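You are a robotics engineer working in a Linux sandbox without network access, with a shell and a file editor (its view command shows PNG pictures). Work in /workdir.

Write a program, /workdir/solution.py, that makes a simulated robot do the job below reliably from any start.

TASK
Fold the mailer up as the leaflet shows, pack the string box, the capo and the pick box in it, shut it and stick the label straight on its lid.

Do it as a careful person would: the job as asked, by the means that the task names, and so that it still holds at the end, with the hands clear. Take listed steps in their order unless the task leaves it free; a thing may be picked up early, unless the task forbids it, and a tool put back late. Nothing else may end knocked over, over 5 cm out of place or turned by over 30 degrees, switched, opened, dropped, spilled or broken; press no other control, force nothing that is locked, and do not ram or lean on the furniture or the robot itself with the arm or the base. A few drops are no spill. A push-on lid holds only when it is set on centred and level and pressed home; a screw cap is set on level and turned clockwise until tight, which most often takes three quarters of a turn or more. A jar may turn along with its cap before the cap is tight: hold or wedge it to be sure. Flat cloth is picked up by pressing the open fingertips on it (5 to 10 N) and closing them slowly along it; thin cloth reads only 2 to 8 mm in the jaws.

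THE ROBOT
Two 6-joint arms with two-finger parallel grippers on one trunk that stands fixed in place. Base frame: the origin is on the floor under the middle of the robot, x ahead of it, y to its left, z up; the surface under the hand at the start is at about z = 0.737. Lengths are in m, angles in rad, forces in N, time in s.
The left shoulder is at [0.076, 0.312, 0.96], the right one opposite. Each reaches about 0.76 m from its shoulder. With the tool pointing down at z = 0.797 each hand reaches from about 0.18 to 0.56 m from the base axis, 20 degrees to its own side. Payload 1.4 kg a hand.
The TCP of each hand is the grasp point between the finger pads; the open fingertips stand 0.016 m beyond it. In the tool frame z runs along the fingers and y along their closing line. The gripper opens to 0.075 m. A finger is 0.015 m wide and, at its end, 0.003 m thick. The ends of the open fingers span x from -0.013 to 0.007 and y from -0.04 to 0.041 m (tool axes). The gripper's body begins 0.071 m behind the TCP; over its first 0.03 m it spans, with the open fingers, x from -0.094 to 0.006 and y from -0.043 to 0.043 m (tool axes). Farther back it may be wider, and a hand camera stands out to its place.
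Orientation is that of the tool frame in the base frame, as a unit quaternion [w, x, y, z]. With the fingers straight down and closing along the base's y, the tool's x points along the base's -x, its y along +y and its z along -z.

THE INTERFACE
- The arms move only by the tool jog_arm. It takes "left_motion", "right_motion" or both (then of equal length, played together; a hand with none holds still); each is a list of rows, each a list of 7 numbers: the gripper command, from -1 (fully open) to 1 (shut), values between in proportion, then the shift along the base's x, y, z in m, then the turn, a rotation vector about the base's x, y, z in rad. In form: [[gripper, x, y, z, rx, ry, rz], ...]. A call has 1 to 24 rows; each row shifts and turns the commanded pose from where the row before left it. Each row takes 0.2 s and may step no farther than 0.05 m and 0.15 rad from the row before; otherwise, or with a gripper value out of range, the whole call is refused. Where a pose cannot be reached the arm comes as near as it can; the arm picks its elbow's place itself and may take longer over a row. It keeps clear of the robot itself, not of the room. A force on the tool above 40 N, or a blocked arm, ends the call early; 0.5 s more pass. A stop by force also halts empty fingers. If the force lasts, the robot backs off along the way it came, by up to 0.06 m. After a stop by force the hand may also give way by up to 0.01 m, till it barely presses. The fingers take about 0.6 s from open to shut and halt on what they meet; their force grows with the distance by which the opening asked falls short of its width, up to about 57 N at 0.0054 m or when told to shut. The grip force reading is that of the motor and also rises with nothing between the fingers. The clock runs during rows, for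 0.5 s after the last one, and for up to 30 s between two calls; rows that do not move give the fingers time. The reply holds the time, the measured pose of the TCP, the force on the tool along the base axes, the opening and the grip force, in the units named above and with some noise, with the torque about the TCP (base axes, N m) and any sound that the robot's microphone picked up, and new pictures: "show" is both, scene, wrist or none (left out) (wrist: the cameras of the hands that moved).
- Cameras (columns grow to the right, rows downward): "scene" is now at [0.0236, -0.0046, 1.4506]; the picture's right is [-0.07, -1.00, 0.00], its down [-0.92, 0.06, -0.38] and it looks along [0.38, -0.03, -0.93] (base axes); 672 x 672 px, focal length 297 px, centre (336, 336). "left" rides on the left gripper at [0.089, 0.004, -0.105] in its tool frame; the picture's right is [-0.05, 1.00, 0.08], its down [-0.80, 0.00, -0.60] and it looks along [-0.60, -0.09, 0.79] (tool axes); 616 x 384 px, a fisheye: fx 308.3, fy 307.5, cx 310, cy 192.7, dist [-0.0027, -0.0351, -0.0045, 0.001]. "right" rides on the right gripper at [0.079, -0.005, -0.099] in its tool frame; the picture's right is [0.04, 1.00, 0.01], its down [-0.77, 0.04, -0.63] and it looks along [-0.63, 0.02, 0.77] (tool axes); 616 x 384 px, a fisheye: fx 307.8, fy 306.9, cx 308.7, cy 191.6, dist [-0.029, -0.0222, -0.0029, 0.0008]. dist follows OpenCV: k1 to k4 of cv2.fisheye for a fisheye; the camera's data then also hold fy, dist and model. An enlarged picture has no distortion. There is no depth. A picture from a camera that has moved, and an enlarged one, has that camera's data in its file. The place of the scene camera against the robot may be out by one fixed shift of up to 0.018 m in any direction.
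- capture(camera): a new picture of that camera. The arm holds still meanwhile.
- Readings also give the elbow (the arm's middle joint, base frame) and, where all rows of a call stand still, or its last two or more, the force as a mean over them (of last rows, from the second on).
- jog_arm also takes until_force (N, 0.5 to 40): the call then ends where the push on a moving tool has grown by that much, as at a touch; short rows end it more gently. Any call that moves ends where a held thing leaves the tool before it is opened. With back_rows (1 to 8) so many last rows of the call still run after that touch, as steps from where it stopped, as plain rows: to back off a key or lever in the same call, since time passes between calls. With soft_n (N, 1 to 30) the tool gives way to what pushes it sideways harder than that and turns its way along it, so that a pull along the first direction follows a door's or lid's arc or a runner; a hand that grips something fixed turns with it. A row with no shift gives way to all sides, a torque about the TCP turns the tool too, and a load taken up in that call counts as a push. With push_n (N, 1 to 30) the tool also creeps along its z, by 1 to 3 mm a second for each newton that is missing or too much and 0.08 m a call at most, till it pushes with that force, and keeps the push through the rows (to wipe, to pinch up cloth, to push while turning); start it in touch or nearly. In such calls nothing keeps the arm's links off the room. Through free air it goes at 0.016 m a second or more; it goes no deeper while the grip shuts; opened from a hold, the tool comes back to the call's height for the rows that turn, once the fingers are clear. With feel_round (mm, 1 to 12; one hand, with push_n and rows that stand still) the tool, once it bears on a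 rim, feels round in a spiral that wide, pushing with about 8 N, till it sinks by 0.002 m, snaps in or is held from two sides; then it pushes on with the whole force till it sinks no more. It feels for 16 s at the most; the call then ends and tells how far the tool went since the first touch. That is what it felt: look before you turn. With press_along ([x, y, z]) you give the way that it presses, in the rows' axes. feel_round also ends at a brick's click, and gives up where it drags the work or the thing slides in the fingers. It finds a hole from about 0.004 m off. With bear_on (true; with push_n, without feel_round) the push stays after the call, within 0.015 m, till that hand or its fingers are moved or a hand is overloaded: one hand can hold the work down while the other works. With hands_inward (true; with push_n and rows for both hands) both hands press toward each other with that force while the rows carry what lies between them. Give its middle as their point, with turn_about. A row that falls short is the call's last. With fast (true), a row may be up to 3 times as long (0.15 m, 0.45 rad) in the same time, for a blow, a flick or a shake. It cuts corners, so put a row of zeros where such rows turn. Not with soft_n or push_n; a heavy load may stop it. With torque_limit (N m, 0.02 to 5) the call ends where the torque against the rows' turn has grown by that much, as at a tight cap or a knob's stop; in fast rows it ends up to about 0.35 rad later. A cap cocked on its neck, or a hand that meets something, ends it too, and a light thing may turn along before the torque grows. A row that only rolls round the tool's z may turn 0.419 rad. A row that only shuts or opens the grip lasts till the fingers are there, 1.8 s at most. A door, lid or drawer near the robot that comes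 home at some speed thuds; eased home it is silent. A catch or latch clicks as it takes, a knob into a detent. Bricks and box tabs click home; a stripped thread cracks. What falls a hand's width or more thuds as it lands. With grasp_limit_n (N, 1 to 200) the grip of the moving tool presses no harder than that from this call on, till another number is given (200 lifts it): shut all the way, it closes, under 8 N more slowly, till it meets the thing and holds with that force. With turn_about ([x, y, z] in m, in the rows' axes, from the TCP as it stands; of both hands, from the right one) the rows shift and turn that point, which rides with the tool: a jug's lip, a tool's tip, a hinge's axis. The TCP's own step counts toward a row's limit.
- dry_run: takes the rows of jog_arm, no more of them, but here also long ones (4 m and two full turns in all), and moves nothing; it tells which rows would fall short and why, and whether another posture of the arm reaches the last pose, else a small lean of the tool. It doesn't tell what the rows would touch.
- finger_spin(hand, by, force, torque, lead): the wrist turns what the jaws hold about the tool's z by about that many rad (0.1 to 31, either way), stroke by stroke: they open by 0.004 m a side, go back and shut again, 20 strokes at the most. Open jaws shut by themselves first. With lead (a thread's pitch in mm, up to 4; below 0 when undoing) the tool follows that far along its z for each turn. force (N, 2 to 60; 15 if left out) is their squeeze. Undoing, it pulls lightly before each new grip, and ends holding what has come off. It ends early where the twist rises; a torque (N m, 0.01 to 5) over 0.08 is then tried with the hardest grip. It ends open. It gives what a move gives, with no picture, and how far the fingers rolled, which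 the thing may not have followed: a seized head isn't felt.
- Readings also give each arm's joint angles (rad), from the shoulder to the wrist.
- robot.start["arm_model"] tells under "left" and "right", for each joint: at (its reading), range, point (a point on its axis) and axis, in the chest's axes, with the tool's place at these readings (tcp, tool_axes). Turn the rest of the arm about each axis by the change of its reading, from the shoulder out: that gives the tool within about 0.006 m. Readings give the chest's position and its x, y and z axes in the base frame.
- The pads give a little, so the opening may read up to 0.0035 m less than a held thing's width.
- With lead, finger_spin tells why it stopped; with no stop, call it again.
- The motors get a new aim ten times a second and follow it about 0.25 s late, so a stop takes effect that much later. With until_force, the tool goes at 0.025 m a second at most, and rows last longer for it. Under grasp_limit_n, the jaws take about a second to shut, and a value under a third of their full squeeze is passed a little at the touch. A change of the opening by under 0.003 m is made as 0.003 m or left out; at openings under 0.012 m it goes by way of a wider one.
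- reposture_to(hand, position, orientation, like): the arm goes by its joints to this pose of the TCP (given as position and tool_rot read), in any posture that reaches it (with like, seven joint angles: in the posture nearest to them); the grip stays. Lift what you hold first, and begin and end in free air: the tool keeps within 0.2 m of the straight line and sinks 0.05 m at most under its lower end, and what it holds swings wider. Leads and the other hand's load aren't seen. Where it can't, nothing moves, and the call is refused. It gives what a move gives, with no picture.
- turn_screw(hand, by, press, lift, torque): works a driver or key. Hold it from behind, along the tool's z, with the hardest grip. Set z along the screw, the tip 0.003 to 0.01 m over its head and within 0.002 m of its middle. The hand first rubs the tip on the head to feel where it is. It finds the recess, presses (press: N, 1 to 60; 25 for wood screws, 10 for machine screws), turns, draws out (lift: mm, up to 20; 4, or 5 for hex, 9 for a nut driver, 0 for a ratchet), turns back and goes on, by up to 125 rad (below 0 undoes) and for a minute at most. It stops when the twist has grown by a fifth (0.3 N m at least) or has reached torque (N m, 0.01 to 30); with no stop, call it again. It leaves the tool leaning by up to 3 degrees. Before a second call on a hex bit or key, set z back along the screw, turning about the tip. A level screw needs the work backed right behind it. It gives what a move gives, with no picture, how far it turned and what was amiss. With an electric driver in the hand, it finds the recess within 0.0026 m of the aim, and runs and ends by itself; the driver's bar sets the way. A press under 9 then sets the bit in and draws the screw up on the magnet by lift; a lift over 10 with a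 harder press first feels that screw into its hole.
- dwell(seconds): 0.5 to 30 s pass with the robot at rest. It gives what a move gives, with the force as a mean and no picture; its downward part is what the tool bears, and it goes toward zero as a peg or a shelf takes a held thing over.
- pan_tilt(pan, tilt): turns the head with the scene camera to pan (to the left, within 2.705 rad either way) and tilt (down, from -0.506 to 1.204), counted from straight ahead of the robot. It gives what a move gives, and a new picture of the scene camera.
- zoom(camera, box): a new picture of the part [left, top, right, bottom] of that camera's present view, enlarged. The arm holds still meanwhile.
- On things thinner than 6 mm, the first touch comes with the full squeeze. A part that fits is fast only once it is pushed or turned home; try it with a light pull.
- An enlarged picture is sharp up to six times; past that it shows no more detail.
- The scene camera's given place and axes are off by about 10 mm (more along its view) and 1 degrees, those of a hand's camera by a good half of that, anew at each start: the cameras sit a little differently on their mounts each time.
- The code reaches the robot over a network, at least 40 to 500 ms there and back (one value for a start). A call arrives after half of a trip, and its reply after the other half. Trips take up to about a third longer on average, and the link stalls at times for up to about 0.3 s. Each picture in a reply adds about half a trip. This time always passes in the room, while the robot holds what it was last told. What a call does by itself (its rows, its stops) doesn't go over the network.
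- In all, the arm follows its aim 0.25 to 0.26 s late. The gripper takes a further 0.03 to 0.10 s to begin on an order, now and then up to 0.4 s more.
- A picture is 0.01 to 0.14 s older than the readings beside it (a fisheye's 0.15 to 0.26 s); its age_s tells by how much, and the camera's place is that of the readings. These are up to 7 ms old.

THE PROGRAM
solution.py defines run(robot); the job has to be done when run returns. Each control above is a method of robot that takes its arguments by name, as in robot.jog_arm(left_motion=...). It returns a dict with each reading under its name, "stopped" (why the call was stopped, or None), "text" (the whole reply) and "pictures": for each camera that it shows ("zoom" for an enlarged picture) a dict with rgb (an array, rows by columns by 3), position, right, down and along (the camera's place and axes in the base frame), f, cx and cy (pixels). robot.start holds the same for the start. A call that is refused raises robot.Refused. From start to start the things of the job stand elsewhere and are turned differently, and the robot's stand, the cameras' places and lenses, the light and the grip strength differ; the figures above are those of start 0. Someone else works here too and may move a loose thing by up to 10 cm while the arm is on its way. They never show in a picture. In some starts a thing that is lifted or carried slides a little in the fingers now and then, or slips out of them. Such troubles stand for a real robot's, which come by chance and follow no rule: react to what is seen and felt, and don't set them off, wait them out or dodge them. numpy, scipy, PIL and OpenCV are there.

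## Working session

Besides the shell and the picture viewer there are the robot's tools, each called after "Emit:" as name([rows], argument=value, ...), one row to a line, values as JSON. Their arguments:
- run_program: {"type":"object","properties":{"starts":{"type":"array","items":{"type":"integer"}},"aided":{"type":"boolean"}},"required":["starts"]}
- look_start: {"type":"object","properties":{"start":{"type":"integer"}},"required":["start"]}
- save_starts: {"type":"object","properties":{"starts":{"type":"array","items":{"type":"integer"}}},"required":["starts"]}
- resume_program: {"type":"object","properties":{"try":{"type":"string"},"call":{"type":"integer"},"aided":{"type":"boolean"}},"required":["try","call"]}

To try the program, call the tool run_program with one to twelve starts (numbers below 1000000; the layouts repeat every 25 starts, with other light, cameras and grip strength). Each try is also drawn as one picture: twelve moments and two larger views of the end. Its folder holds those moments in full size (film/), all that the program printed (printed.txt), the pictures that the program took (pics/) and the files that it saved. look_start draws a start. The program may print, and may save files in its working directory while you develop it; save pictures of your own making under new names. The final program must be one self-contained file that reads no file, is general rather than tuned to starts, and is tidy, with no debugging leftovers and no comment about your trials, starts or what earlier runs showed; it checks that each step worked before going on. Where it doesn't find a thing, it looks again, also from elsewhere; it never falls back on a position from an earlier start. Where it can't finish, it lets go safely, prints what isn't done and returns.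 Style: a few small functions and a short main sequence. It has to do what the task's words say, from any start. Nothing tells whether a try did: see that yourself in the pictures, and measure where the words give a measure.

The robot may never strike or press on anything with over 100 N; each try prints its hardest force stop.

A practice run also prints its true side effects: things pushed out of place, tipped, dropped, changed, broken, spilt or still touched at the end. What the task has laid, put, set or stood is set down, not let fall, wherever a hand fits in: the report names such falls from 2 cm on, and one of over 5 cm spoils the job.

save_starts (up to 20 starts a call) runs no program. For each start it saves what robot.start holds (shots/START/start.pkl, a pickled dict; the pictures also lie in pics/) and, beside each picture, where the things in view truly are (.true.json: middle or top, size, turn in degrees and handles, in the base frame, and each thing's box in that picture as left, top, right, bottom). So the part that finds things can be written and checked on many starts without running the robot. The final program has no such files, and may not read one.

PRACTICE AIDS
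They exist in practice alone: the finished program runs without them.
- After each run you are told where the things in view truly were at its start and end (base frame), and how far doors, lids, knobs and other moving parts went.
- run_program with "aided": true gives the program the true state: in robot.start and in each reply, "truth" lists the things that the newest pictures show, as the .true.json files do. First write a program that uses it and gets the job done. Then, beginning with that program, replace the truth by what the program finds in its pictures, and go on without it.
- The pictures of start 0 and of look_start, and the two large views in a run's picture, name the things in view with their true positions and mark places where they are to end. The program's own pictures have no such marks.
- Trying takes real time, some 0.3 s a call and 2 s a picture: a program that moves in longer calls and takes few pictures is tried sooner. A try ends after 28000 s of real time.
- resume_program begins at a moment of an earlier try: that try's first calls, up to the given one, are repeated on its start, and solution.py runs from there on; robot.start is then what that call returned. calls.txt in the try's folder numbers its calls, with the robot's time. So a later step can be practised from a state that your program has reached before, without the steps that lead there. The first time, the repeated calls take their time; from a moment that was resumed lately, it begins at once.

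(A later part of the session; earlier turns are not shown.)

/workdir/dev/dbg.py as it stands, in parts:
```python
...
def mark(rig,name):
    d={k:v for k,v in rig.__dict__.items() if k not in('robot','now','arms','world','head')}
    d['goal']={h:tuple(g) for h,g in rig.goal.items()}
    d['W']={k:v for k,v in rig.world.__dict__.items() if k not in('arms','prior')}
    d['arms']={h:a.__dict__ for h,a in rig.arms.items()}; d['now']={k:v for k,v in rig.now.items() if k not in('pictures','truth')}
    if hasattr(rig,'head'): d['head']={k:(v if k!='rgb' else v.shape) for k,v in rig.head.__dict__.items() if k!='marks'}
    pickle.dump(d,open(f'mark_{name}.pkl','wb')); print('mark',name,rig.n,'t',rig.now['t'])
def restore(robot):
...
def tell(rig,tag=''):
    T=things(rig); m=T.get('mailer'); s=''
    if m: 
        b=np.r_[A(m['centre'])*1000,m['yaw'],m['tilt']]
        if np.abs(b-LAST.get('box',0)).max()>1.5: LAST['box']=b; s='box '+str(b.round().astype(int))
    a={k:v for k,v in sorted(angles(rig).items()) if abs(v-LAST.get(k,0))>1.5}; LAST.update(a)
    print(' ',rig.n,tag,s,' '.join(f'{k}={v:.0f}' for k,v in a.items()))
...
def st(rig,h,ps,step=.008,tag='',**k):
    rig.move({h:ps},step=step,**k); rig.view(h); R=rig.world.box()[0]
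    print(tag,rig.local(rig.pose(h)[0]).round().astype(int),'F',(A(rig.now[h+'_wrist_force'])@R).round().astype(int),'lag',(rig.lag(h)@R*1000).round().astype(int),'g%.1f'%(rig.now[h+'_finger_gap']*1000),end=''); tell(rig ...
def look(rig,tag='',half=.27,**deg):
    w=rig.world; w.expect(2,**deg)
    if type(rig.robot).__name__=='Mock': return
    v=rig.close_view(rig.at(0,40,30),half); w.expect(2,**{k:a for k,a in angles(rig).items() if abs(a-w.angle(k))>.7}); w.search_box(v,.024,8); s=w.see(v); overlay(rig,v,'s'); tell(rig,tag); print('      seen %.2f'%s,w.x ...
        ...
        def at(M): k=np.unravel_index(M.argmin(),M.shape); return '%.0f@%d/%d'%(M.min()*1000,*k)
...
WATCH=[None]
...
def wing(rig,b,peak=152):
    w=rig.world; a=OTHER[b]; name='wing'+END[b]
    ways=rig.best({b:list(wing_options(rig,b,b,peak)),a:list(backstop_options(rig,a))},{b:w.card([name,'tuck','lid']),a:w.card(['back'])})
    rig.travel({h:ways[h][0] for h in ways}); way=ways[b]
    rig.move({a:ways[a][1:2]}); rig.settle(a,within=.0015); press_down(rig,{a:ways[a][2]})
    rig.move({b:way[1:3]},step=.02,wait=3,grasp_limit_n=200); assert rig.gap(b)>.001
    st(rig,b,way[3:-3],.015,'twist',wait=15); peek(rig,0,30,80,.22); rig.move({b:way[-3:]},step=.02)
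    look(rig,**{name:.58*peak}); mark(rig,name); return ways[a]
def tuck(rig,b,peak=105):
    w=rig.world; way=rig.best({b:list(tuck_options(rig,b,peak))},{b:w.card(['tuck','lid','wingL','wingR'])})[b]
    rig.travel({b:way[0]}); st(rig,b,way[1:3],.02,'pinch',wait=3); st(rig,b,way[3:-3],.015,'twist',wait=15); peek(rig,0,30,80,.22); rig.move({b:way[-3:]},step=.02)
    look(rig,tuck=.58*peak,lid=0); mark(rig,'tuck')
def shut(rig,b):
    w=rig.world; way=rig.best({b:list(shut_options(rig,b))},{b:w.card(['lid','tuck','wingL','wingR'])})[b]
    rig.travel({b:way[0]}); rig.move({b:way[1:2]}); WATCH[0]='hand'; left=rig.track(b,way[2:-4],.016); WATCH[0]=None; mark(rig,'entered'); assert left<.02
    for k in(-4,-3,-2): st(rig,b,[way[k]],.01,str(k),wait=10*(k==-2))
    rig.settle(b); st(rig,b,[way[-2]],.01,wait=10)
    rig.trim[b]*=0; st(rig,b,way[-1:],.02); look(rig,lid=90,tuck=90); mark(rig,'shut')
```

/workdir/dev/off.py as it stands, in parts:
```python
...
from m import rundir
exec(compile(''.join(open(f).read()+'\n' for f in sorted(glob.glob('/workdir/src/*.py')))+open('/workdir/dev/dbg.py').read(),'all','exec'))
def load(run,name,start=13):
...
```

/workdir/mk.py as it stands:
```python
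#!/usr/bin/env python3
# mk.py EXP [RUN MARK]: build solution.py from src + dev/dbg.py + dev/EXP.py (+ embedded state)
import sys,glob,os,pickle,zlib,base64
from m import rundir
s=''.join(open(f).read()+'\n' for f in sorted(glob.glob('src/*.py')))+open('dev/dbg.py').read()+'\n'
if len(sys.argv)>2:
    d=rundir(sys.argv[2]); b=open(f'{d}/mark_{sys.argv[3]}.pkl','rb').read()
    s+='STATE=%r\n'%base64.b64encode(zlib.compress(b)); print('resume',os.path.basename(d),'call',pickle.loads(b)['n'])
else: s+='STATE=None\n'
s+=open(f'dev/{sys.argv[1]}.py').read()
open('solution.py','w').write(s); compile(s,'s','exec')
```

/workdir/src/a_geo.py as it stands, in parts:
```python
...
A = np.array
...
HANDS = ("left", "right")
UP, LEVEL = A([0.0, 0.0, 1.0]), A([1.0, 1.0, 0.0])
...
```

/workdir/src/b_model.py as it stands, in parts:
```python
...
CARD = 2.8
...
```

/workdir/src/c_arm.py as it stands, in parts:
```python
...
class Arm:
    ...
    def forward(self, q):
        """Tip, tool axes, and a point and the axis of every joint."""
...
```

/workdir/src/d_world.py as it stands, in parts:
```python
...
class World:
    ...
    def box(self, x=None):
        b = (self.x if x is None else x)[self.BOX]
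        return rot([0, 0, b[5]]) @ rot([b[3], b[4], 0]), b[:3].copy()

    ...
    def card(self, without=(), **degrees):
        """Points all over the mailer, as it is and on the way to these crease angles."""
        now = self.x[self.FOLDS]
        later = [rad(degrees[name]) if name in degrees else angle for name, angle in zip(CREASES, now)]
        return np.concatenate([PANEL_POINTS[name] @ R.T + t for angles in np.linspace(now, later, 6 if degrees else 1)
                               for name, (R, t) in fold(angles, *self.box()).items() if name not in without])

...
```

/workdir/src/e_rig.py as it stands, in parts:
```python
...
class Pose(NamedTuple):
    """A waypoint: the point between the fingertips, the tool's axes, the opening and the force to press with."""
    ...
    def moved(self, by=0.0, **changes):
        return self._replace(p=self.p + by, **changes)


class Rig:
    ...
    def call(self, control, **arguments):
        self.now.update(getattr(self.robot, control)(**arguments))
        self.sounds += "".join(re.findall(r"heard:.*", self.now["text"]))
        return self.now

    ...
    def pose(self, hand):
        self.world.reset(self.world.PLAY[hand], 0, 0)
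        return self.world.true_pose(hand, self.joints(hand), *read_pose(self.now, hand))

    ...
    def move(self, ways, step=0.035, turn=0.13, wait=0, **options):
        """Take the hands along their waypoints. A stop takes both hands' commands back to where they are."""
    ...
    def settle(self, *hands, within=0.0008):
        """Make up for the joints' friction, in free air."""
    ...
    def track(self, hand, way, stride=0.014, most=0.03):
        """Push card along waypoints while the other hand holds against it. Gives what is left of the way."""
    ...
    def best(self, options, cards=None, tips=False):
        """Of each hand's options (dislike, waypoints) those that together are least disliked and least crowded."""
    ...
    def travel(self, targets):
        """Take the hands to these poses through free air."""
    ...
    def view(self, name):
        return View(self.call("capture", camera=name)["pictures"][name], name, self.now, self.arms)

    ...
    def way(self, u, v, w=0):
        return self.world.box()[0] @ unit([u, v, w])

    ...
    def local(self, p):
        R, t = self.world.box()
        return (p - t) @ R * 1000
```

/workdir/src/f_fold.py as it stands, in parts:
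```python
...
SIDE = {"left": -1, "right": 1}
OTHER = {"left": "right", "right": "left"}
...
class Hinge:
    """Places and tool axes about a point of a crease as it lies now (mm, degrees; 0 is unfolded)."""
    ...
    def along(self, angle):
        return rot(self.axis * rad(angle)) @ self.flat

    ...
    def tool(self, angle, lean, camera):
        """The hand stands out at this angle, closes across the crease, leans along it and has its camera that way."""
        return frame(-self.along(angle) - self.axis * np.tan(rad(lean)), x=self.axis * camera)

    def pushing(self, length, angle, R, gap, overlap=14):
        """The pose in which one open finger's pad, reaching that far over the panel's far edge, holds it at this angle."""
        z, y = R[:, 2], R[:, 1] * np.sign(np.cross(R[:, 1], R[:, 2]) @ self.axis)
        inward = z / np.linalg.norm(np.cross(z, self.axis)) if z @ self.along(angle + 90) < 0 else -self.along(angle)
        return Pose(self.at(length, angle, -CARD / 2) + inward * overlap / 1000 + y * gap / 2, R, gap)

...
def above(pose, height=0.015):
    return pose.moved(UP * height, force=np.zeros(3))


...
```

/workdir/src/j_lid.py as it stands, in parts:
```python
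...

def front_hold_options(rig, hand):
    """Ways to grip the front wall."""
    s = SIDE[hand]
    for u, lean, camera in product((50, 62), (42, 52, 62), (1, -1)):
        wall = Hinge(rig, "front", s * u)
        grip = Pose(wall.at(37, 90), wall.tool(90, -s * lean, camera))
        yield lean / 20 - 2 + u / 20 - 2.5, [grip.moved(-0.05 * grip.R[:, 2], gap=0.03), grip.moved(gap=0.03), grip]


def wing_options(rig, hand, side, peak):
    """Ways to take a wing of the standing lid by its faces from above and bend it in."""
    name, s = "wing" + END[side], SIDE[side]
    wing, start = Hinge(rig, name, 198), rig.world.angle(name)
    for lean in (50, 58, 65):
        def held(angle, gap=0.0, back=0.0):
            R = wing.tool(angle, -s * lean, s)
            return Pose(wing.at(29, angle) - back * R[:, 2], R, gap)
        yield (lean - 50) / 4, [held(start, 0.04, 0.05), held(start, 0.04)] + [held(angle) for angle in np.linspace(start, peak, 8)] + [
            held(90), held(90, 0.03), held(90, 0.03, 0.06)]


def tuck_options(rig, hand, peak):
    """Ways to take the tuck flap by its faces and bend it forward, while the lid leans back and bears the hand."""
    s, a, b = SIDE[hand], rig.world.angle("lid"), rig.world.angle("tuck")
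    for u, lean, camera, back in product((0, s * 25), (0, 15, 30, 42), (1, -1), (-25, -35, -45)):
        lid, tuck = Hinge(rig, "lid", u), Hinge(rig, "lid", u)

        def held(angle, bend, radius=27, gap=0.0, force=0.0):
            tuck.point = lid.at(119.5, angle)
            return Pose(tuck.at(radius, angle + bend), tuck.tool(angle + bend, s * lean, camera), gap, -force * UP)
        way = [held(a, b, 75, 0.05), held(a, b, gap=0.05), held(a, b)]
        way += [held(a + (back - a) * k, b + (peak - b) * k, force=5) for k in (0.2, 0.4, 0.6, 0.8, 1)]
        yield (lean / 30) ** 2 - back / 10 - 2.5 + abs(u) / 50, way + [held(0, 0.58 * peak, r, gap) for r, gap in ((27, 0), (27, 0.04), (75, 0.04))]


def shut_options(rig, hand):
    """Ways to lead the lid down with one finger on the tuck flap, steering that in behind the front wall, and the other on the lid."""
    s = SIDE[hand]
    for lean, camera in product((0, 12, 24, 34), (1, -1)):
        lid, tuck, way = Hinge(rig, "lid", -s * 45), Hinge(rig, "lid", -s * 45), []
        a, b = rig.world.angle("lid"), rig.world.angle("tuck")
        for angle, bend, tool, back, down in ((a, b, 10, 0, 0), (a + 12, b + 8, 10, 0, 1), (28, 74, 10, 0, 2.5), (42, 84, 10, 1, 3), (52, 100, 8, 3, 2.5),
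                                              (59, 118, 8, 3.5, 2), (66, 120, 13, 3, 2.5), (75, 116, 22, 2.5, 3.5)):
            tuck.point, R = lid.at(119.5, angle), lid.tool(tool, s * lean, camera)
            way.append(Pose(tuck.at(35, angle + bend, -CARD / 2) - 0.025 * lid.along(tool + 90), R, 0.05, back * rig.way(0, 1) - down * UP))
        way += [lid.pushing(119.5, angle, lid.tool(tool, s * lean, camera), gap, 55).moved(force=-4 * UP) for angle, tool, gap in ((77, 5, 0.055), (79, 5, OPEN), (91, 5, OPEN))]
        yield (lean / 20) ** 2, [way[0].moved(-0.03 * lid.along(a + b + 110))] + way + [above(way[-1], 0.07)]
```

Emit:
resume_program(try="080_start13", call=423, aided=true)

```text
start 13: the program ran to its end; ended at 744 s after 47 calls; force stops 0; side effects: none; picture: runs/083_start13/film.png
truly, at the start (base frame, m): mailer middle [0.399, 0.083, 0.751], turned -89.0 degrees; string box middle [0.335, 0.376, 0.764], turned -79.0 degrees; mailer inside top [0.403, 0.083, 0.753], turned -89.0 degrees; capo middle [0.419, 0.398, 0.765], turned -76.0 degrees; pick box middle [0.491, 0.401, 0.765], turned -145.0 degrees; label middle [0.572, -0.274, 0.825], turned -74.0 degrees; mailer right front ear middle [0.313, -0.04, 0.751], turned to -0.0 degrees (shut 90.0, open 0.0); mailer left inner wall middle [0.397, 0.27, 0.751], turned to 0.0 degrees (shut 90.0, open 0.0); mailer left wall top middle [0.398, 0.24, 0.751], turned to 0.0 degrees (shut 90.0, open 0.0); mailer front wall middle [0.31, 0.082, 0.751], turned to 0.0 degrees (shut 90.0, open 0.0); mailer left front ear middle [0.31, 0.204, 0.751], turned to -0.0 degrees (shut 90.0, open 0.0); mailer left outer wall middle [0.398, 0.209, 0.751], turned to 0.0 degrees (shut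 90.0, open 0.0); spares tray middle [0.419, 0.398, 0.755], turned -76.0 degrees; mailer right outer wall middle [0.4, -0.043, 0.751], turned to 0.0 degrees (shut 90.0, open 0.0); mailer right wall top middle [0.401, -0.074, 0.751], turned to 0.0 degrees (shut 90.0, open 0.0); mailer right inner wall middle [0.401, -0.104, 0.751], turned to 0.0 degrees (shut 90.0, open 0.0)
truly, at the end (base frame, m): mailer middle [0.415, 0.029, 0.751], turned -87.0 degrees; pick box middle [0.393, 0.093, 0.763], turned -177.0 degrees; label middle [0.572, -0.274, 0.825], turned -74.0 degrees; mailer tuck flap middle [0.35, 0.025, 0.862], turned to 43.7 degrees (shut 90.0, open 0.0); mailer back wall middle [0.476, 0.032, 0.779], turned to 91.3 degrees (shut 90.0, open 0.0); mailer lid middle [0.424, 0.029, 0.837], turned to 58.0 degrees (shut 90.0, open 0.0); mailer right lid wing middle [0.417, -0.059, 0.82], turned to 87.9 degrees (shut 90.0, open 0.0); mailer right inner wall middle [0.421, -0.062, 0.78], turned to 97.0 degrees (shut 90.0, open 0.0); mailer right outer wall middle [0.421, -0.069, 0.779], turned to 89.5 degrees (shut 90.0, open 0.0); mailer right wall top middle [0.421, -0.066, 0.807], turned to 82.2 degrees (shut 90.0, open 0.0); mailer front wall middle [0.355, 0.025, 0.778], turned to 91.0 degrees (shut 90.0, open 0.0); mailer left lid wing middle [0.407, 0.116, 0.82], turned to 87.6 degrees (shut 90.0, open 0.0); mailer left inner wall middle [0.41, 0.121, 0.779], turned to 90.2 degrees (shut 90.0, open 0.0); mailer left outer wall middle [0.41, 0.127, 0.779], turned to 89.5 degrees (shut 90.0, open 0.0); mailer left wall top middle [0.41, 0.124, 0.806], turned to 90.1 degrees (shut 90.0, open 0.0); label feeder middle [0.608, -0.264, 0.787], turned -74.0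 degrees
truly, parts that move: mailer right front ear turns from 90 (shut) to 0 (open) degrees: -0 at the start, -0 to -0 on the way, -0 at the end; mailer left inner wall turns from 90 (shut) to 0 (open) degrees: 0 at the start, 0 to 90.3 on the way, 90.2 at the end; mailer left wall top turns from 90 (shut) to 0 (open) degrees: 0 at the start, 0 to 90.1 on the way, 90.1 at the end; mailer front wall turns from 90 (shut) to 0 (open) degrees: 0 at the start, 0 to 91.4 on the way, 91 at the end; mailer left front ear turns from 90 (shut) to 0 (open) degrees: -0 at the start, -0 to 89.6 on the way, 89.6 at the end; mailer left outer wall turns from 90 (shut) to 0 (open) degrees: 0 at the start, 0 to 89.5 on the way, 89.5 at the end; mailer right outer wall turns from 90 (shut) to 0 (open) degrees: 0 at the start, 0 to 89.6 on the way, 89.5 at the end; mailer right wall top turns from 90 (shut) to 0 (open) degrees: 0 at the start, 0 to 82.2 on the way, 82.2 at the end
  plan cost 3.0 room 19 0.0s l d2.9 [ 45  71 232] tilt 35@-166 cam@174
[ 52  52 196] e [-7 -7  1] F [1 1 2] trim [-5 -5  1] d [0 0]  427  box [410  28 751 -88   0] back=90 bearL=90 front=89 innerL=90 innerR=97 lid=7 outerR=90 topR=82 tuck=54 wingR=83
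[ 46  37 193] e [-1 -1  0] F [0 2 1] trim [-6 -6  1] d [0 0]  429   lid=12
[ 45  25 186] e [ 0 -1  0] F [1 2 3] trim [-7 -7  1] d [0 0]  431   lid=16 tuck=61 wingL=85
[ 45  14 178] e [ 0  1 -1] F [ 0 -1  2] trim [-6 -7  0] d [0 0]  433   lid=21 tuck=64
[ 44  -1 165] e [1 5 3] F [2 2 3] trim [-5 -3  2] d [0 0]  435   lid=30 tuck=69
[ 44  -8 156] e [1 2 1] F [0 0 2] trim [-5 -1  3] d [0 0]  437   lid=34 wingR=85
[ 42 -19 139] e [2 5 4] F [-1 -1  3] trim [-3  3  6] d [ 0 -1]  439   lid=43 tuck=72 wingL=86 wingR=87
[ 43 -24 131] e [2 2 0] F [0 0 4] trim [-1  4  6] d [ 0 -1]  441   lid=47
[ 44 -23 119] e [ 0 -1 -2] F [-2 -3  3] trim [-1  4  5] d [-2 -1]  443  box [415  28 751 -86   0] lid=52 tuck=76
[ 44 -26 108] e [-1  1 -2] F [ 0 -3  4] trim [-2  5  3] d [-4 -1]  445   lid=58 tuck=80
[ 45 -26  95] e [-4  4 -1] F [ 0 -5  2] trim [-5  8  3] d [-4 -2]  447   lid=63 topL=90 tuck=86
[ 45 -21  88] e [-4  0 -5] F [ 0 -4  5] trim [-8  8 -1] d [-4 -1]  449  box [415  27 756 -86   4] lid=72 tuck=89 wingR=88
[ 44 -27  76] e [-3  5  0] F [ 1 -4  2] trim [-10  12  -1] d [-4  1]  451  box [417  28 751 -86   0] back=89 lid=78 tuck=81
[ 44 -30  63] e [-4  6  2] F [ 0 -6  6] trim [-13  17   0] d [-5  3]  453  box [420  28 751 -86   0] back=91 fearL=90 front=91 lid=84 tuck=71
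mark entered 453 t 706.7
-4 [ 43 -28  64] F [ 1 -2  2] lag [-19   2 -12] g54.7  455  box [419  30 751 -86   0] lid=87 tuck=50
-3 [ 43 -31  63] F [ 0 -2  4] lag [-19  -6 -13] g74.6  457   tuck=47
-2 [ 43 -31  61] F [-2 -4 10] lag [-20  -8 -24] g74.2  459   tuck=42
 [ 48 -34  58] F [-6 -3 11] lag [-11 -29 -29] g74.6  465   
 [ 53 -44 118] F [ 0 -1 -1] lag [-3  1  7] g74.6  467  box [415  29 751 -87   0] lid=58 tuck=44
  468   
      seen 0.79 [411.5  24.7 751.2] -87.9
mark shut 468 t 722.3
  470   
      seen 0.82 [411.6  24.9 751.2] -87.9
```

```bash
cd /workdir && python3 - <<'E'
s=open('src/j_lid.py').read()
a=s.index('        for angle, bend, tool, back, down in ((a, b'); b=s.index('            tuck.point, R = lid.at(119.5, angle), lid.tool(tool')
s=s[:a]+'''        for angle, bend, tool, back, down in ((a, b, 10, 0, 0), (a + 12, b + 8, 10, 0, 1), (28, 76, 10, 0, 2), (40, 92, 14, 1.5, 2), (47, 115, 18, 3.5, 1),
                                              (54, 140, 18, 4, 0), (65, 125, 14, 2.5, 2), (75, 118, 22, 2, 3)):
'''+s[b:]
open('src/j_lid.py','w').write(s)
s=open('dev/dbg.py').read()
s=s.replace("left=rig.track(b,way[2:-4],.016)","rig.track(b,way[2:-6],.016); rig.call('dwell',seconds=3); mark(rig,'bent'); left=rig.track(b,way[-6:-4],.012)")
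open('dev/dbg.py','w').write(s)
E
./mo x28 080 tuck
```

```text
resume 080_start13 call 423
  plan cost 3.0 room 19 0.0s l d2.9 [ 45  71 232] tilt 35@-166 cam@174
mock calls 42 t 27.5
```

Emit:
resume_program(try="080_start13", call=423, aided=true)

```text
start 13: the program crashed; ended at 714 s after 35 calls; force stops 0; side effects: pa mailer lid is still touched; pa mailer flap is still touched; picture: runs/084_start13/film.png
truly, at the start (base frame, m): mailer middle [0.399, 0.083, 0.751], turned -89.0 degrees; string box middle [0.335, 0.376, 0.764], turned -79.0 degrees; mailer inside top [0.403, 0.083, 0.753], turned -89.0 degrees; capo middle [0.419, 0.398, 0.765], turned -76.0 degrees; pick box middle [0.491, 0.401, 0.765], turned -145.0 degrees; label middle [0.572, -0.274, 0.825], turned -74.0 degrees; mailer right front ear middle [0.313, -0.04, 0.751], turned to -0.0 degrees (shut 90.0, open 0.0); mailer left inner wall middle [0.397, 0.27, 0.751], turned to 0.0 degrees (shut 90.0, open 0.0); mailer left wall top middle [0.398, 0.24, 0.751], turned to 0.0 degrees (shut 90.0, open 0.0); mailer front wall middle [0.31, 0.082, 0.751], turned to 0.0 degrees (shut 90.0, open 0.0); mailer left front ear middle [0.31, 0.204, 0.751], turned to -0.0 degrees (shut 90.0, open 0.0); mailer left outer wall middle [0.398, 0.209, 0.751], turned to 0.0 degrees (shut 90.0, open 0.0); spares tray middle [0.419, 0.398, 0.755], turned -76.0 degrees; mailer right outer wall middle [0.4, -0.043, 0.751], turned to 0.0 degrees (shut 90.0, open 0.0); mailer right wall top middle [0.401, -0.074, 0.751], turned to 0.0 degrees (shut 90.0, open 0.0); mailer right inner wall middle [0.401, -0.104, 0.751], turned to 0.0 degrees (shut 90.0, open 0.0)
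truly, at the end (base frame, m): mailer middle [0.409, 0.018, 0.751], turned -83.0 degrees; string box middle [0.42, -0.038, 0.762], turned -173.0 degrees; mailer inside top [0.413, 0.018, 0.753], turned -83.0 degrees; capo middle [0.407, 0.027, 0.764], turned -167.0 degrees; pick box middle [0.384, 0.08, 0.763], turned -172.0 degrees; mailer lid middle [0.443, 0.022, 0.859], turned to 26.8 degrees (shut 90.0, open 0.0); mailer back wall middle [0.47, 0.026, 0.779], turned to 90.5 degrees (shut 90.0, open 0.0); mailer tuck flap middle [0.394, 0.016, 0.902], turned to 87.1 degrees (shut 90.0, open 0.0); mailer right lid wing middle [0.436, -0.069, 0.852], turned to 82.9 degrees (shut 90.0, open 0.0); mailer right wall top middle [0.422, -0.077, 0.807], turned to 82.1 degrees (shut 90.0, open 0.0); mailer right inner wall middle [0.421, -0.073, 0.78], turned to 97.1 degrees (shut 90.0, open 0.0); mailer right outer wall middle [0.422, -0.08, 0.779], turned to 89.5 degrees (shut 90.0, open 0.0); mailer front wall middle [0.348, 0.01, 0.778], turned to 89.5 degrees (shut 90.0, open 0.0); mailer left lid wing middle [0.413, 0.108, 0.852], turned to 84.6 degrees (shut 90.0, open 0.0); mailer left wall top middle [0.397, 0.112, 0.806], turned to 90.1 degrees (shut 90.0, open 0.0); mailer left back ear middle [0.431, 0.116, 0.777], turned to 89.5 degrees (shut 90.0, open 0.0)
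truly, parts that move: mailer right front ear turns from 90 (shut) to 0 (open) degrees: -0 at the start, -0 to -0 on the way, -0 at the end; mailer left inner wall turns from 90 (shut) to 0 (open) degrees: 0 at the start, 0 to 90.3 on the way, 90.3 at the end; mailer left wall top turns from 90 (shut) to 0 (open) degrees: 0 at the start, 0 to 90.1 on the way, 90.1 at the end; mailer front wall turns from 90 (shut) to 0 (open) degrees: 0 at the start, 0 to 89.5 on the way, 89.5 at the end; mailer left front ear turns from 90 (shut) to 0 (open) degrees: -0 at the start, -0 to -0 on the way, -0 at the end; mailer left outer wall turns from 90 (shut) to 0 (open) degrees: 0 at the start, 0 to 0 on the way, 0 at the end; mailer right outer wall turns from 90 (shut) to 0 (open) degrees: 0 at the start, 0 to 89.5 on the way, 89.5 at the end; mailer right wall top turns from 90 (shut) to 0 (open) degrees: 0 at the start, 0 to 82.1 on the way, 82.1 at the end
2] trim [-5 -5  1] d [0 0]  427  box [410  28 751 -88   0] back=90 bearL=90 front=89 innerL=90 innerR=97 lid=7 outerR=90 topR=82 tuck=54 wingR=83
[ 46  37 193] e [-1 -1  0] F [0 2 1] trim [-6 -6  1] d [0 0]  429   lid=12
[ 45  26 186] e [ 0 -2  0] F [0 1 3] trim [-7 -7  1] d [0 0]  431   lid=16 tuck=61 wingL=85
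[ 45  15 178] e [ 0  0 -2] F [1 1 4] trim [-6 -8 -1] d [0 0]  433   lid=21 tuck=64
[ 45   1 166] e [0 4 1] F [0 0 3] trim [-6 -4  0] d [0 0]  435   lid=29 tuck=67
[ 44  -8 156] e [1 3 1] F [0 0 3] trim [-6 -2  1] d [0 0]  437   lid=34 tuck=70 wingR=85
[ 43 -16 143] e [2 5 1] F [-1 -1  4] trim [-4  2  2] d [ 0 -1]  439   lid=41 tuck=76
[ 45 -17 132] e [ 0  0 -1] F [ 0 -2  3] trim [-4  2  1] d [-3  0]  441  box [415  28 751 -86   0] lid=47 tuck=79 wingL=87 wingR=87
[ 45 -17 120] e [-3  3 -2] F [-1 -5  4] trim [-6  4  0] d [-3 -1]  443   lid=52 tuck=92
[ 49  -8 120] e [ -7  -2 -12] F [ 1 -5  5] trim [-12   2 -10] d [-5  2]  445  box [418  25 751 -83   0] tuck=102
[ 49  -7 112] e [-8  0 -5] F [ 0 -6  4] trim [-18   2 -13] d [-4  2]  447   lid=56 tuck=114
[ 39  15 107] e [  1 -17  -6] F [ 0 -1  1] trim [-17 -11 -18] d [-5  2]  449   lid=25 topL=90 tuck=104 wingL=85 wingR=83
mark bent 450 t 707.7
[ 40  18 102] e [  7 -27 -10] F [2 0 2] trim [ -8 -23 -18] d [0 0]  452   lid=27 tuck=86
[ 45  13 101] e [  2 -23  -9] F [-2  0  3] trim [ -4 -25 -16] d [0 0]  454  box [414  22 751 -83   0] 
[ 48   9 101] e [ -1 -19  -9] F [-1  1  3] trim [ -3 -26 -15] d [0 0]  456  box [410  19 751 -83   0] 
[ 49   8 101] e [ -2 -18  -9] F [-1  1  3] trim [ -3 -26 -14] d [0 0]  458   
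mark entered 458 t 713.3
Traceback (most recent call last):
  File "solution.py", line 1364, in run
    shut(rig,L); rig.call('dwell',seconds=20); look(rig)
    ~~~~^^^^^^^
  File "solution.py", line 1356, in shut
    rig.travel({b:way[0]}); rig.move({b:way[1:2]}); WATCH[0]='hand'; rig.track(b,way[2:-6],.016); rig.call('dwell',seconds=3); mark(rig,'bent'); left=rig.track(b,way[-6:-4],.012); WATCH[0]=None; mark(rig,'entered'); assert left<.02
                                                                                                                                                                                                                               ^^^^^^^^
AssertionError
```

```bash
cd /workdir && python3 - <<'E'
s=open('src/j_lid.py').read()
a=s.index('        for angle, bend, tool, back, down in ((a, b'); b=s.index('            tuck.point, R = lid.at(119.5, angle), lid.tool(tool')
s=s[:a]+'''        for angle, bend, tool, back, down in ((a, b, 10, 0, 0), (a + 12, b + 8, 10, 0, 1), (28, 76, 10, 0, 2), (40, 92, 8, 1.5, 2), (49, 112, 6, 3.5, 2),
                                              (57, 132, 6, 3.5, 2), (66, 134, 10, 3, 2.5), (76, 130, 18, 2.5, 3.5)):
'''+s[b:]
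open('src/j_lid.py','w').write(s)
s=open('dev/dbg.py').read()
s=s.replace(" rig.call('dwell',seconds=3); mark(rig,'bent');"," mark(rig,'bent');")
open('dev/dbg.py','w').write(s)
E
./mo x28 080 tuck
```

```text
resume 080_start13 call 423
  plan cost 2.9 room 19 0.0s l d2.9 [ 45  71 232] tilt 35@-166 cam@174
mock calls 41 t 27.099999999999994
```

Emit:
resume_program(try="080_start13", call=423, aided=true)

```text
start 13: the program ran to its end; ended at 751 s after 57 calls; force stops 0; side effects: none; picture: runs/085_start13/film.png
truly, at the start (base frame, m): mailer middle [0.399, 0.083, 0.751], turned -89.0 degrees; string box middle [0.335, 0.376, 0.764], turned -79.0 degrees; mailer inside top [0.403, 0.083, 0.753], turned -89.0 degrees; capo middle [0.419, 0.398, 0.765], turned -76.0 degrees; pick box middle [0.491, 0.401, 0.765], turned -145.0 degrees; label middle [0.572, -0.274, 0.825], turned -74.0 degrees; mailer right front ear middle [0.313, -0.04, 0.751], turned to -0.0 degrees (shut 90.0, open 0.0); mailer left inner wall middle [0.397, 0.27, 0.751], turned to 0.0 degrees (shut 90.0, open 0.0); mailer left wall top middle [0.398, 0.24, 0.751], turned to 0.0 degrees (shut 90.0, open 0.0); mailer front wall middle [0.31, 0.082, 0.751], turned to 0.0 degrees (shut 90.0, open 0.0); mailer left front ear middle [0.31, 0.204, 0.751], turned to -0.0 degrees (shut 90.0, open 0.0); mailer left outer wall middle [0.398, 0.209, 0.751], turned to 0.0 degrees (shut 90.0, open 0.0); spares tray middle [0.419, 0.398, 0.755], turned -76.0 degrees; mailer right outer wall middle [0.4, -0.043, 0.751], turned to 0.0 degrees (shut 90.0, open 0.0); mailer right wall top middle [0.401, -0.074, 0.751], turned to 0.0 degrees (shut 90.0, open 0.0); mailer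 right inner wall middle [0.401, -0.104, 0.751], turned to 0.0 degrees (shut 90.0, open 0.0)
truly, at the end (base frame, m): mailer middle [0.417, 0.028, 0.751], turned -84.0 degrees; pick box middle [0.392, 0.091, 0.763], turned -175.0 degrees; label middle [0.572, -0.274, 0.825], turned -74.0 degrees; mailer tuck flap middle [0.353, 0.022, 0.863], turned to 49.6 degrees (shut 90.0, open 0.0); mailer back wall middle [0.477, 0.035, 0.779], turned to 91.4 degrees (shut 90.0, open 0.0); mailer lid middle [0.426, 0.029, 0.838], turned to 56.4 degrees (shut 90.0, open 0.0); mailer right lid wing middle [0.423, -0.059, 0.822], turned to 87.8 degrees (shut 90.0, open 0.0); mailer right inner wall middle [0.427, -0.063, 0.78], turned to 97.0 degrees (shut 90.0, open 0.0); mailer right outer wall middle [0.427, -0.07, 0.779], turned to 89.6 degrees (shut 90.0, open 0.0); mailer right wall top middle [0.427, -0.066, 0.807], turned to 82.2 degrees (shut 90.0, open 0.0); mailer front wall middle [0.356, 0.022, 0.778], turned to 91.0 degrees (shut 90.0, open 0.0); mailer left lid wing middle [0.405, 0.115, 0.822], turned to 87.6 degrees (shut 90.0, open 0.0); mailer left inner wall middle [0.407, 0.12, 0.779], turned to 90.2 degrees (shut 90.0, open 0.0); mailer left wall top middle [0.407, 0.123, 0.806], turned to 90.1 degrees (shut 90.0, open 0.0); mailer left outer wall middle [0.407, 0.126, 0.779], turned to 89.5 degrees (shut 90.0, open 0.0); label feeder middle [0.608, -0.264, 0.787], turned -74.0 degrees
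truly, parts that move: mailer right front ear turns from 90 (shut) to 0 (open) degrees: -0 at the start, -0 to -0 on the way, -0 at the end; mailer left inner wall turns from 90 (shut) to 0 (open) degrees: 0 at the start, 0 to 90.3 on the way, 90.2 at the end; mailer left wall top turns from 90 (shut) to 0 (open) degrees: 0 at the start, 0 to 90.1 on the way, 90.1 at the end; mailer front wall turns from 90 (shut) to 0 (open) degrees: 0 at the start, 0 to 91.4 on the way, 91 at the end; mailer left front ear turns from 90 (shut) to 0 (open) degrees: -0 at the start, -0 to -0 on the way, -0 at the end; mailer left outer wall turns from 90 (shut) to 0 (open) degrees: 0 at the start, 0 to 89.5 on the way, 89.5 at the end; mailer right outer wall turns from 90 (shut) to 0 (open) degrees: 0 at the start, 0 to 89.6 on the way, 89.6 at the end; mailer right wall top turns from 90 (shut) to 0 (open) degrees: 0 at the start, 0 to 82.2 on the way, 82.2 at the end
  plan cost 2.9 room 19 0.0s l d2.9 [ 45  71 232] tilt 35@-166 cam@174
[ 52  52 196] e [-7 -7  1] F [1 1 2] trim [-5 -5  1] d [0 0]  427  box [410  28 751 -88   0] back=90 bearL=90 front=89 innerL=90 innerR=97 lid=7 outerR=90 topR=82 tuck=54 wingR=83
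[ 46  37 193] e [-1 -1  0] F [0 2 1] trim [-6 -6  1] d [0 0]  429   lid=12
[ 45  26 186] e [ 0 -2  0] F [0 1 3] trim [-7 -7  1] d [0 0]  431   lid=16 tuck=61 wingL=85
[ 45  15 178] e [ 0  0 -2] F [1 1 4] trim [-6 -8 -1] d [0 0]  433   lid=21 tuck=64
[ 45   1 166] e [0 4 1] F [0 0 3] trim [-6 -4  0] d [0 0]  435   lid=29 tuck=67
[ 44  -7 156] e [1 3 0] F [0 1 3] trim [-6 -2  0] d [0 0]  437   lid=34 tuck=70 wingR=85
[ 44 -12 147] e [ 1  1 -4] F [ 0 -1  4] trim [-5 -1 -3] d [0 0]  439   lid=38 tuck=75
[ 44 -16 131] e [0 1 2] F [1 0 4] trim [-4  0 -1] d [-2  0]  441  box [415  29 751 -86   0] lid=46 tuck=77 wingL=87 wingR=87
[ 44 -20 121] e [-1  3  0] F [ 0 -5  3] trim [-5  3 -2] d [-2 -1]  443   lid=51 tuck=79
[ 44 -21 107] e [-1  4  0] F [ 0 -4  4] trim [-6  6 -2] d [-4 -2]  445   lid=57 tuck=89
[ 45 -18  94] e [-4  6  0] F [-1 -6  3] trim [-9 10 -2] d [-4  0]  447  box [417  28 752 -86   1] lid=65 topL=90 tuck=94
[ 45 -15  94] e [-4  6 -4] F [ 1 -6  4] trim [-13  15  -5] d [-4  1]  449  box [417  28 755 -86   4] lid=68
[ 45 -14  93] e [-4  6 -3] F [ 0 -9  7] trim [-16  20  -7] d [-4  1]  451   
[ 45 -14  94] e [-4  5 -4] F [  0 -10   5] trim [-18  22 -10] d [-4  1]  453   
[ 44 -13  94] e [-3  5 -4] F [  0 -10   6] trim [-17  22 -11] d [-4  1]  455   
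mark bent 455 t 707.6
[ 49 -17  87] e [ 0  5 -8] F [ -2 -11  13] trim [-15  22 -14] d [0 0]  457  box [417  28 751 -86   0] back=86 lid=72 tuck=90
[ 50 -22  71] e [-1  9  3] F [  0 -10   8] trim [-13  25 -10] d [0 1]  459   front=91 lid=86 tuck=65
[ 55 -22  65] e [-6  7 -1] F [-3 -9 16] trim [-14  25  -8] d [-1  5]  461  box [422  25 751 -83   0] back=89 tuck=57
[ 55 -23  64] e [-7 11 -2] F [-3 -9 14] trim [-15  25  -8] d [-1  5]  463   tuck=61
mark entered 463 t 713.3
-4 [ 55 -25  64] F [ 2 -3  5] lag [-32   3 -20] g55.0  465   tuck=51
-3 [ 53 -25  63] F [3 0 6] lag [-31  -8 -21] g74.6  467   tuck=48
-2 [ 53 -25  61] F [-1 -4 10] lag [-31  -9 -32] g74.2  469   tuck=43
 [ 57 -32  57] F [0 1 6] lag [-29 -35 -28] g74.9  475   back=91 tuck=50
 [ 52 -43 118] F [-1  0  0] lag [-2 -3  6] g74.9  477  box [417  28 751 -84   0] lid=56
  478   
      seen 0.88 [412.9  24.5 751.2] -85.1
mark shut 478 t 729.0
  480   
      seen 0.89 [412.8  24.7 751.2] -85.1
```

```bash
cd /workdir && cat > dev/x29.py <<'E'
def run(robot):
    rig=restore(robot); w=rig.world; L,R=HANDS
    def go(g,x,z,ry=0,n=3):
        rig.call('jog_arm',left_motion=[[1-2*g/75,x/n/1000,0,z/n/1000,0,ry/n,0]]*n); rig.view(L); Rb=w.box()[0]
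        print(rig.local(rig.pose(L)[0]).round(),(A(rig.now['left_wrist_force'])@Rb).round(),end=''); tell(rig)
    go(50,0,-8,.1); go(50,-6,-10); go(50,-10,-8); go(50,-12,0,.2); go(75,-20,-5); go(75,0,-12); go(75,0,-12); go(75,0,-12); rig.call('dwell',seconds=4)
    go(75,0,50); go(75,0,90); rig.call('dwell',seconds=30); look(rig); rig.call('dwell',seconds=30); look(rig)
E
./mk.py x29 080 tuck
```

```text
resume 080_start13 call 423
```

Emit:
resume_program(try="082_start13", call=451, aided=true)

```text
start 13: the program ran to its end; ended at 789 s after 25 calls; force stops 0; side effects: none; picture: runs/086_start13/film.png
truly, at the start (base frame, m): mailer middle [0.399, 0.083, 0.751], turned -89.0 degrees; string box middle [0.335, 0.376, 0.764], turned -79.0 degrees; mailer inside top [0.403, 0.083, 0.753], turned -89.0 degrees; capo middle [0.419, 0.398, 0.765], turned -76.0 degrees; pick box middle [0.491, 0.401, 0.765], turned -145.0 degrees; label middle [0.572, -0.274, 0.825], turned -74.0 degrees; mailer right front ear middle [0.313, -0.04, 0.751], turned to -0.0 degrees (shut 90.0, open 0.0); mailer left inner wall middle [0.397, 0.27, 0.751], turned to 0.0 degrees (shut 90.0, open 0.0); mailer left wall top middle [0.398, 0.24, 0.751], turned to 0.0 degrees (shut 90.0, open 0.0); mailer front wall middle [0.31, 0.082, 0.751], turned to 0.0 degrees (shut 90.0, open 0.0); mailer left front ear middle [0.31, 0.204, 0.751], turned to -0.0 degrees (shut 90.0, open 0.0); mailer left outer wall middle [0.398, 0.209, 0.751], turned to 0.0 degrees (shut 90.0, open 0.0); spares tray middle [0.419, 0.398, 0.755], turned -76.0 degrees; mailer right outer wall middle [0.4, -0.043, 0.751], turned to 0.0 degrees (shut 90.0, open 0.0); mailer right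 wall top middle [0.401, -0.074, 0.751], turned to 0.0 degrees (shut 90.0, open 0.0); mailer right inner wall middle [0.401, -0.104, 0.751], turned to 0.0 degrees (shut 90.0, open 0.0)
truly, at the end (base frame, m): mailer middle [0.414, 0.03, 0.751], turned -85.0 degrees; capo middle [0.41, 0.039, 0.764], turned -170.0 degrees; pick box middle [0.389, 0.093, 0.763], turned -175.0 degrees; label middle [0.572, -0.274, 0.825], turned -74.0 degrees; mailer back wall middle [0.475, 0.035, 0.779], turned to 91.0 degrees (shut 90.0, open 0.0); mailer right inner wall middle [0.423, -0.061, 0.78], turned to 97.0 degrees (shut 90.0, open 0.0); mailer tuck flap middle [0.36, 0.025, 0.827], turned to 101.8 degrees (shut 90.0, open 0.0); mailer right outer wall middle [0.423, -0.068, 0.779], turned to 89.5 degrees (shut 90.0, open 0.0); mailer lid middle [0.419, 0.03, 0.828], turned to 67.1 degrees (shut 90.0, open 0.0); mailer right wall top middle [0.423, -0.065, 0.807], turned to 82.2 degrees (shut 90.0, open 0.0); mailer right lid wing middle [0.418, -0.058, 0.81], turned to 88.1 degrees (shut 90.0, open 0.0); mailer front wall middle [0.353, 0.024, 0.778], turned to 89.5 degrees (shut 90.0, open 0.0); mailer left lid wing middle [0.402, 0.117, 0.81], turned to 87.6 degrees (shut 90.0, open 0.0); mailer left inner wall middle [0.406, 0.121, 0.779], turned to 90.2 degrees (shut 90.0, open 0.0); mailer left outer wall middle [0.405, 0.128, 0.779], turned to 89.5 degrees (shut 90.0, open 0.0); mailer left wall top middle [0.406, 0.124, 0.806], turned to 90.1 degrees (shut 90.0, open 0.0)
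truly, parts that move: mailer right front ear turns from 90 (shut) to 0 (open) degrees: -0 at the start, -0 to -0 on the way, -0 at the end; mailer left inner wall turns from 90 (shut) to 0 (open) degrees: 0 at the start, 0 to 90.3 on the way, 90.2 at the end; mailer left wall top turns from 90 (shut) to 0 (open) degrees: 0 at the start, 0 to 90.1 on the way, 90.1 at the end; mailer front wall turns from 90 (shut) to 0 (open) degrees: 0 at the start, 0 to 89.5 on the way, 89.5 at the end; mailer left front ear turns from 90 (shut) to 0 (open) degrees: -0 at the start, -0 to -0 on the way, -0 at the end; mailer left outer wall turns from 90 (shut) to 0 (open) degrees: 0 at the start, 0 to 89.5 on the way, 89.5 at the end; mailer right outer wall turns from 90 (shut) to 0 (open) degrees: 0 at the start, 0 to 89.5 on the way, 89.5 at the end; mailer right wall top turns from 90 (shut) to 0 (open) degrees: 0 at the start, 0 to 82.2 on the way, 82.2 at the end
[43.  1. 86.] [ 1. -5.  4.]  425  box [418  27 754 -84   3] back=90 bearL=90 front=90 innerR=97 lid=64 outerR=90 topL=90 topR=82 tuck=128 wingL=88 wingR=88
[44. -0. 83.] [-2. -6. 10.]  427   
[44. -2. 80.] [-2. -7. 11.]  429   lid=68
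[44.  1. 89.] [-1. -5.  9.]  431   lid=61
[45. -6. 75.] [-1. -0.  5.]  433  box [418  27 751 -85   0] lid=64 tuck=113
[45. -6. 72.] [-1. -2.  7.]  435   lid=66
[47. -5. 68.] [-4. -4. 10.]  437   lid=70 tuck=117
[50. -1. 66.] [-7. -6. 17.]  439  box [418  25 754 -84   3] lid=75
[ 41. -14.  77.] [1. 2. 2.]  442  box [415  29 751 -85   0] lid=67 tuck=102
[ 29. -27. 156.] [-1.  0. -0.]  444   
  446   
      seen 0.82 [410.3  25.7 751.2] -85.9
  448   
      seen 0.82 [410.3  25.6 751.2] -85.9
```

```bash
cd /workdir && tail -3 runs/086_start13/calls.txt | cut -c1-150; python3 - <<'E'
s=open('dev/x29.py').read()
s=s[:s.index('    go(50,0,-8')]+'''    go(0,0,-60); go(0,-3,-20); go(0,-3,-15); go(0,0,-15); go(0,0,-12); go(0,0,-12); rig.call('dwell',seconds=4)
    go(0,0,30); go(0,0,90); rig.call('dwell',seconds=30); look(rig); rig.call('dwell',seconds=30); look(rig)
'''
open('dev/x29.py','w').write(s)
E
./mk.py x29 080 tuck
```

```text
474 757.9 s zoom
475 788.9 s dwell
476 789.1 s zoom
resume 080_start13 call 423
```

Emit:
resume_program(try="086_start13", call=472, aided=true)

```text
start 13: the program ran to its end; ended at 807 s after 21 calls; force stops 0; side effects: none; picture: runs/087_start13/film.png
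truly, at the start (base frame, m): mailer middle [0.399, 0.083, 0.751], turned -89.0 degrees; string box middle [0.335, 0.376, 0.764], turned -79.0 degrees; mailer inside top [0.403, 0.083, 0.753], turned -89.0 degrees; capo middle [0.419, 0.398, 0.765], turned -76.0 degrees; pick box middle [0.491, 0.401, 0.765], turned -145.0 degrees; label middle [0.572, -0.274, 0.825], turned -74.0 degrees; mailer right front ear middle [0.313, -0.04, 0.751], turned to -0.0 degrees (shut 90.0, open 0.0); mailer left inner wall middle [0.397, 0.27, 0.751], turned to 0.0 degrees (shut 90.0, open 0.0); mailer left wall top middle [0.398, 0.24, 0.751], turned to 0.0 degrees (shut 90.0, open 0.0); mailer front wall middle [0.31, 0.082, 0.751], turned to 0.0 degrees (shut 90.0, open 0.0); mailer left front ear middle [0.31, 0.204, 0.751], turned to -0.0 degrees (shut 90.0, open 0.0); mailer left outer wall middle [0.398, 0.209, 0.751], turned to 0.0 degrees (shut 90.0, open 0.0); spares tray middle [0.419, 0.398, 0.755], turned -76.0 degrees; mailer right outer wall middle [0.4, -0.043, 0.751], turned to 0.0 degrees (shut 90.0, open 0.0); mailer right wall top middle [0.401, -0.074, 0.751], turned to 0.0 degrees (shut 90.0, open 0.0); mailer right inner wall middle [0.401, -0.104, 0.751], turned to 0.0 degrees (shut 90.0, open 0.0)
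truly, at the end (base frame, m): mailer inside top [0.422, 0.026, 0.753], turned -84.0 degrees; label middle [0.572, -0.274, 0.825], turned -74.0 degrees; mailer back wall middle [0.479, 0.031, 0.779], turned to 90.7 degrees (shut 90.0, open 0.0); mailer right lid wing middle [0.427, -0.062, 0.784], turned to 88.9 degrees (shut 90.0, open 0.0); mailer lid middle [0.419, 0.025, 0.804], turned to 91.5 degrees (shut 90.0, open 0.0); mailer right inner wall middle [0.427, -0.066, 0.78], turned to 97.0 degrees (shut 90.0, open 0.0); mailer right outer wall middle [0.428, -0.073, 0.779], turned to 89.5 degrees (shut 90.0, open 0.0); mailer right wall top middle [0.428, -0.07, 0.807], turned to 82.2 degrees (shut 90.0, open 0.0); mailer front wall middle [0.357, 0.019, 0.778], turned to 89.4 degrees (shut 90.0, open 0.0); mailer tuck flap middle [0.36, 0.019, 0.777], turned to 88.0 degrees (shut 90.0, open 0.0); mailer left lid wing middle [0.409, 0.112, 0.784], turned to 87.8 degrees (shut 90.0, open 0.0); mailer left inner wall middle [0.409, 0.116, 0.779], turned to 90.2 degrees (shut 90.0, open 0.0); mailer left wall top middle [0.408, 0.12, 0.806], turned to 90.1 degrees (shut 90.0, open 0.0); mailer left outer wall middle [0.408, 0.123, 0.779], turned to 89.5 degrees (shut 90.0, open 0.0); mailer left front ear middle [0.374, 0.116, 0.778], turned to 89.5 degrees (shut 90.0, open 0.0); label feeder middle [0.608, -0.264, 0.787], turned -74.0 degrees
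truly, parts that move: mailer right front ear turns from 90 (shut) to 0 (open) degrees: -0 at the start, -0 to -0 on the way, -0 at the end; mailer left inner wall turns from 90 (shut) to 0 (open) degrees: 0 at the start, 0 to 90.2 on the way, 90.2 at the end; mailer left wall top turns from 90 (shut) to 0 (open) degrees: 0 at the start, 0 to 90.1 on the way, 90.1 at the end; mailer front wall turns from 90 (shut) to 0 (open) degrees: 0 at the start, 0 to 89.5 on the way, 89.4 at the end; mailer left front ear turns from 90 (shut) to 0 (open) degrees: -0 at the start, -0 to 89.5 on the way, 89.5 at the end; mailer left outer wall turns from 90 (shut) to 0 (open) degrees: 0 at the start, 0 to 89.5 on the way, 89.5 at the end; mailer right outer wall turns from 90 (shut) to 0 (open) degrees: 0 at the start, 0 to 89.5 on the way, 89.5 at the end; mailer right wall top turns from 90 (shut) to 0 (open) degrees: 0 at the start, 0 to 82.2 on the way, 82.2 at the end
[ 29. -28. 101.] [1. 2. 0.]  425  box [414  30 751 -85   0] back=91 fearL=90 front=90 innerR=97 lid=67 outerL=90 outerR=90 topL=90 topR=82 tuck=102 wingL=88 wingR=88
[ 33. -27.  86.] [-0.  1.  1.]  427   innerL=90 lid=75
[ 33. -30.  70.] [ 0. -0.  2.]  429   lid=84 tuck=95
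[ 32. -29.  58.] [-2. -2.  5.]  431   lid=91 tuck=88
[ 38. -26.  58.] [-3. -3.  8.]  433  box [418  25 751 -84   0] 
[ 38. -25.  57.] [-6. -4. 14.]  435   
[ 35. -26.  59.] [1. 0. 0.]  438   
[ 29. -35. 140.] [-2.  0. -0.]  440   
  442   
      seen 0.96 [413.9  21.8 751.2] -85.3
  444   
      seen 0.96 [413.9  21.8 751.2] -85.3
```

```bash
cd /workdir && python3 - <<'E'
s=open('src/j_lid.py').read()
a=s.index('def front_hold_options'); b=s.index('def wing_options')
s=s[:a]+s[b:]
s=s.replace("def wing_options(rig, hand, side, peak):","def wing_options(rig, hand, peak):").replace("END[side], SIDE[side]","END[hand], SIDE[hand]")
a=s.index('def tuck_options')
s=s[:a]+'''def tuck_options(rig, hand):
    """Ways to take the tuck flap by its faces and bend it forward."""
    s, a, b = SIDE[hand], rig.world.angle("lid"), rig.world.angle("tuck")
    for u, lean, camera, peak in product((0, s * 25), (0, 15, 30, 42), (1, -1), (105, 96, 87)):
        lid, tuck = Hinge(rig, "lid", u), Hinge(rig, "lid", u)

        def held(angle, bend, radius=27, gap=0.0):
            tuck.point = lid.at(119.5, angle)
            return Pose(tuck.at(radius, angle + bend), tuck.tool(angle + bend, s * lean, camera), gap)
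        way = [held(a, b, 75, 0.05), held(a, b, gap=0.05)] + [held(*angles) for angles in np.linspace((a, b), (-6, peak), 6)]
        yield (lean / 30) ** 2 + (105 - peak) / 4 + abs(u) / 50, way + [held(0, 0.58 * peak, r, gap) for r, gap in ((27, 0), (27, 0.04), (75, 0.04))]


def shut_options(rig, hand):
    """Ways to lead the lid down with one finger on the tuck flap, steering that in behind the front wall, and the other on the lid."""
    s, a, b = SIDE[hand], rig.world.angle("lid"), rig.world.angle("tuck")
    play = rig.way(0, 1) * (rig.local(rig.pose(OTHER[hand])[0])[1] - 68) / 1000
    for lean, camera in product((12, 24, 34), (1, -1)):
        lid, tuck, way = Hinge(rig, "lid", -s * 45), Hinge(rig, "lid", -s * 45), []
        for angle, bend, tool, back, down in ((a, b, 5, 0, 0), (a + 10, b + 12, 5, 0, 1), (26, 84, 0, 0, 2.5), (36, 102, 0, 2, 2.5), (46, 120, 0, 3.5, 2),
                                              (56, 120, 5, 3.5, 1.5), (66, 118, 15, 3, 1.5), (74, 116, 24, 2.5, 2)):
            tuck.point, R = lid.at(119.5, angle) + play * (back > 0), lid.tool(tool, s * lean, camera)
            way.append(Pose(tuck.at(37, angle + bend, -CARD / 2) - 0.025 * lid.along(tool + 90), R, 0.05, back * rig.way(0, 1) - down * UP))
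        way += [lid.pushing(119.5, angle, lid.tool(tool, s * lean, camera), gap, reach).moved(play, force=-down * UP)
                for angle, tool, gap, reach, down in ((78, 14, 0.052, 47, 3), (80, 5, 0.07, 44, 3), (92, 5, 0.07, 40, 6))]
        yield (lean / 20) ** 2, [way[0].moved(-far * lid.along(a + b + 110)) for far in (0.03, 0.007)] + way + [above(way[-1], 0.07)]
'''
open('src/j_lid.py','w').write(s)
s=open('dev/dbg.py').read()
s=s.replace("wing_options(rig,b,b,peak)","wing_options(rig,b,peak)").replace("def tuck(rig,b,peak=105)","def tuck(rig,b)").replace("tuck_options(rig,b,peak)","tuck_options(rig,b)").replace("tuck=.58*peak,lid=0","tuck=55,lid=0")
a=s.index('def shut(')
s=s[:a]+'''def shut(rig,b):
    w=rig.world; way=rig.best({b:list(shut_options(rig,b))},{b:w.card(['lid','tuck','wingL','wingR'])})[b]
    rig.travel({b:way[0]}); rig.move({b:way[1:2]}); rig.settle(b,within=.0015); WATCH[0]='hand'
    print(rig.track(b,way[2:7],.016)); print(rig.track(b,way[7:10],.012)); print(rig.track(b,way[10:13],.012)); WATCH[0]=None
    rig.call('dwell',seconds=3)
    rig.trim[b]*=0; st(rig,b,way[-1:],.02); look(rig,lid=90,tuck=90); mark(rig,'shut')
'''
open('dev/dbg.py','w').write(s)
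E
cat > dev/x28.py <<'E'
def run(robot):
    rig=restore(robot); w=rig.world; L,R=HANDS
    tuck(rig,L); shut(rig,L)
E
./mo x28 080 wingL
```

```text
resume 080_start13 call 414
  plan cost 8.3 room 19 0.0s l d7.0 [-25  62 250] tilt 43@171 cam@8
  plan cost 3.1 room 19 0.0s l d2.9 [ 45  67 229] tilt 34@-174 cam@177
mock calls 51 t 39.899999999999984
```

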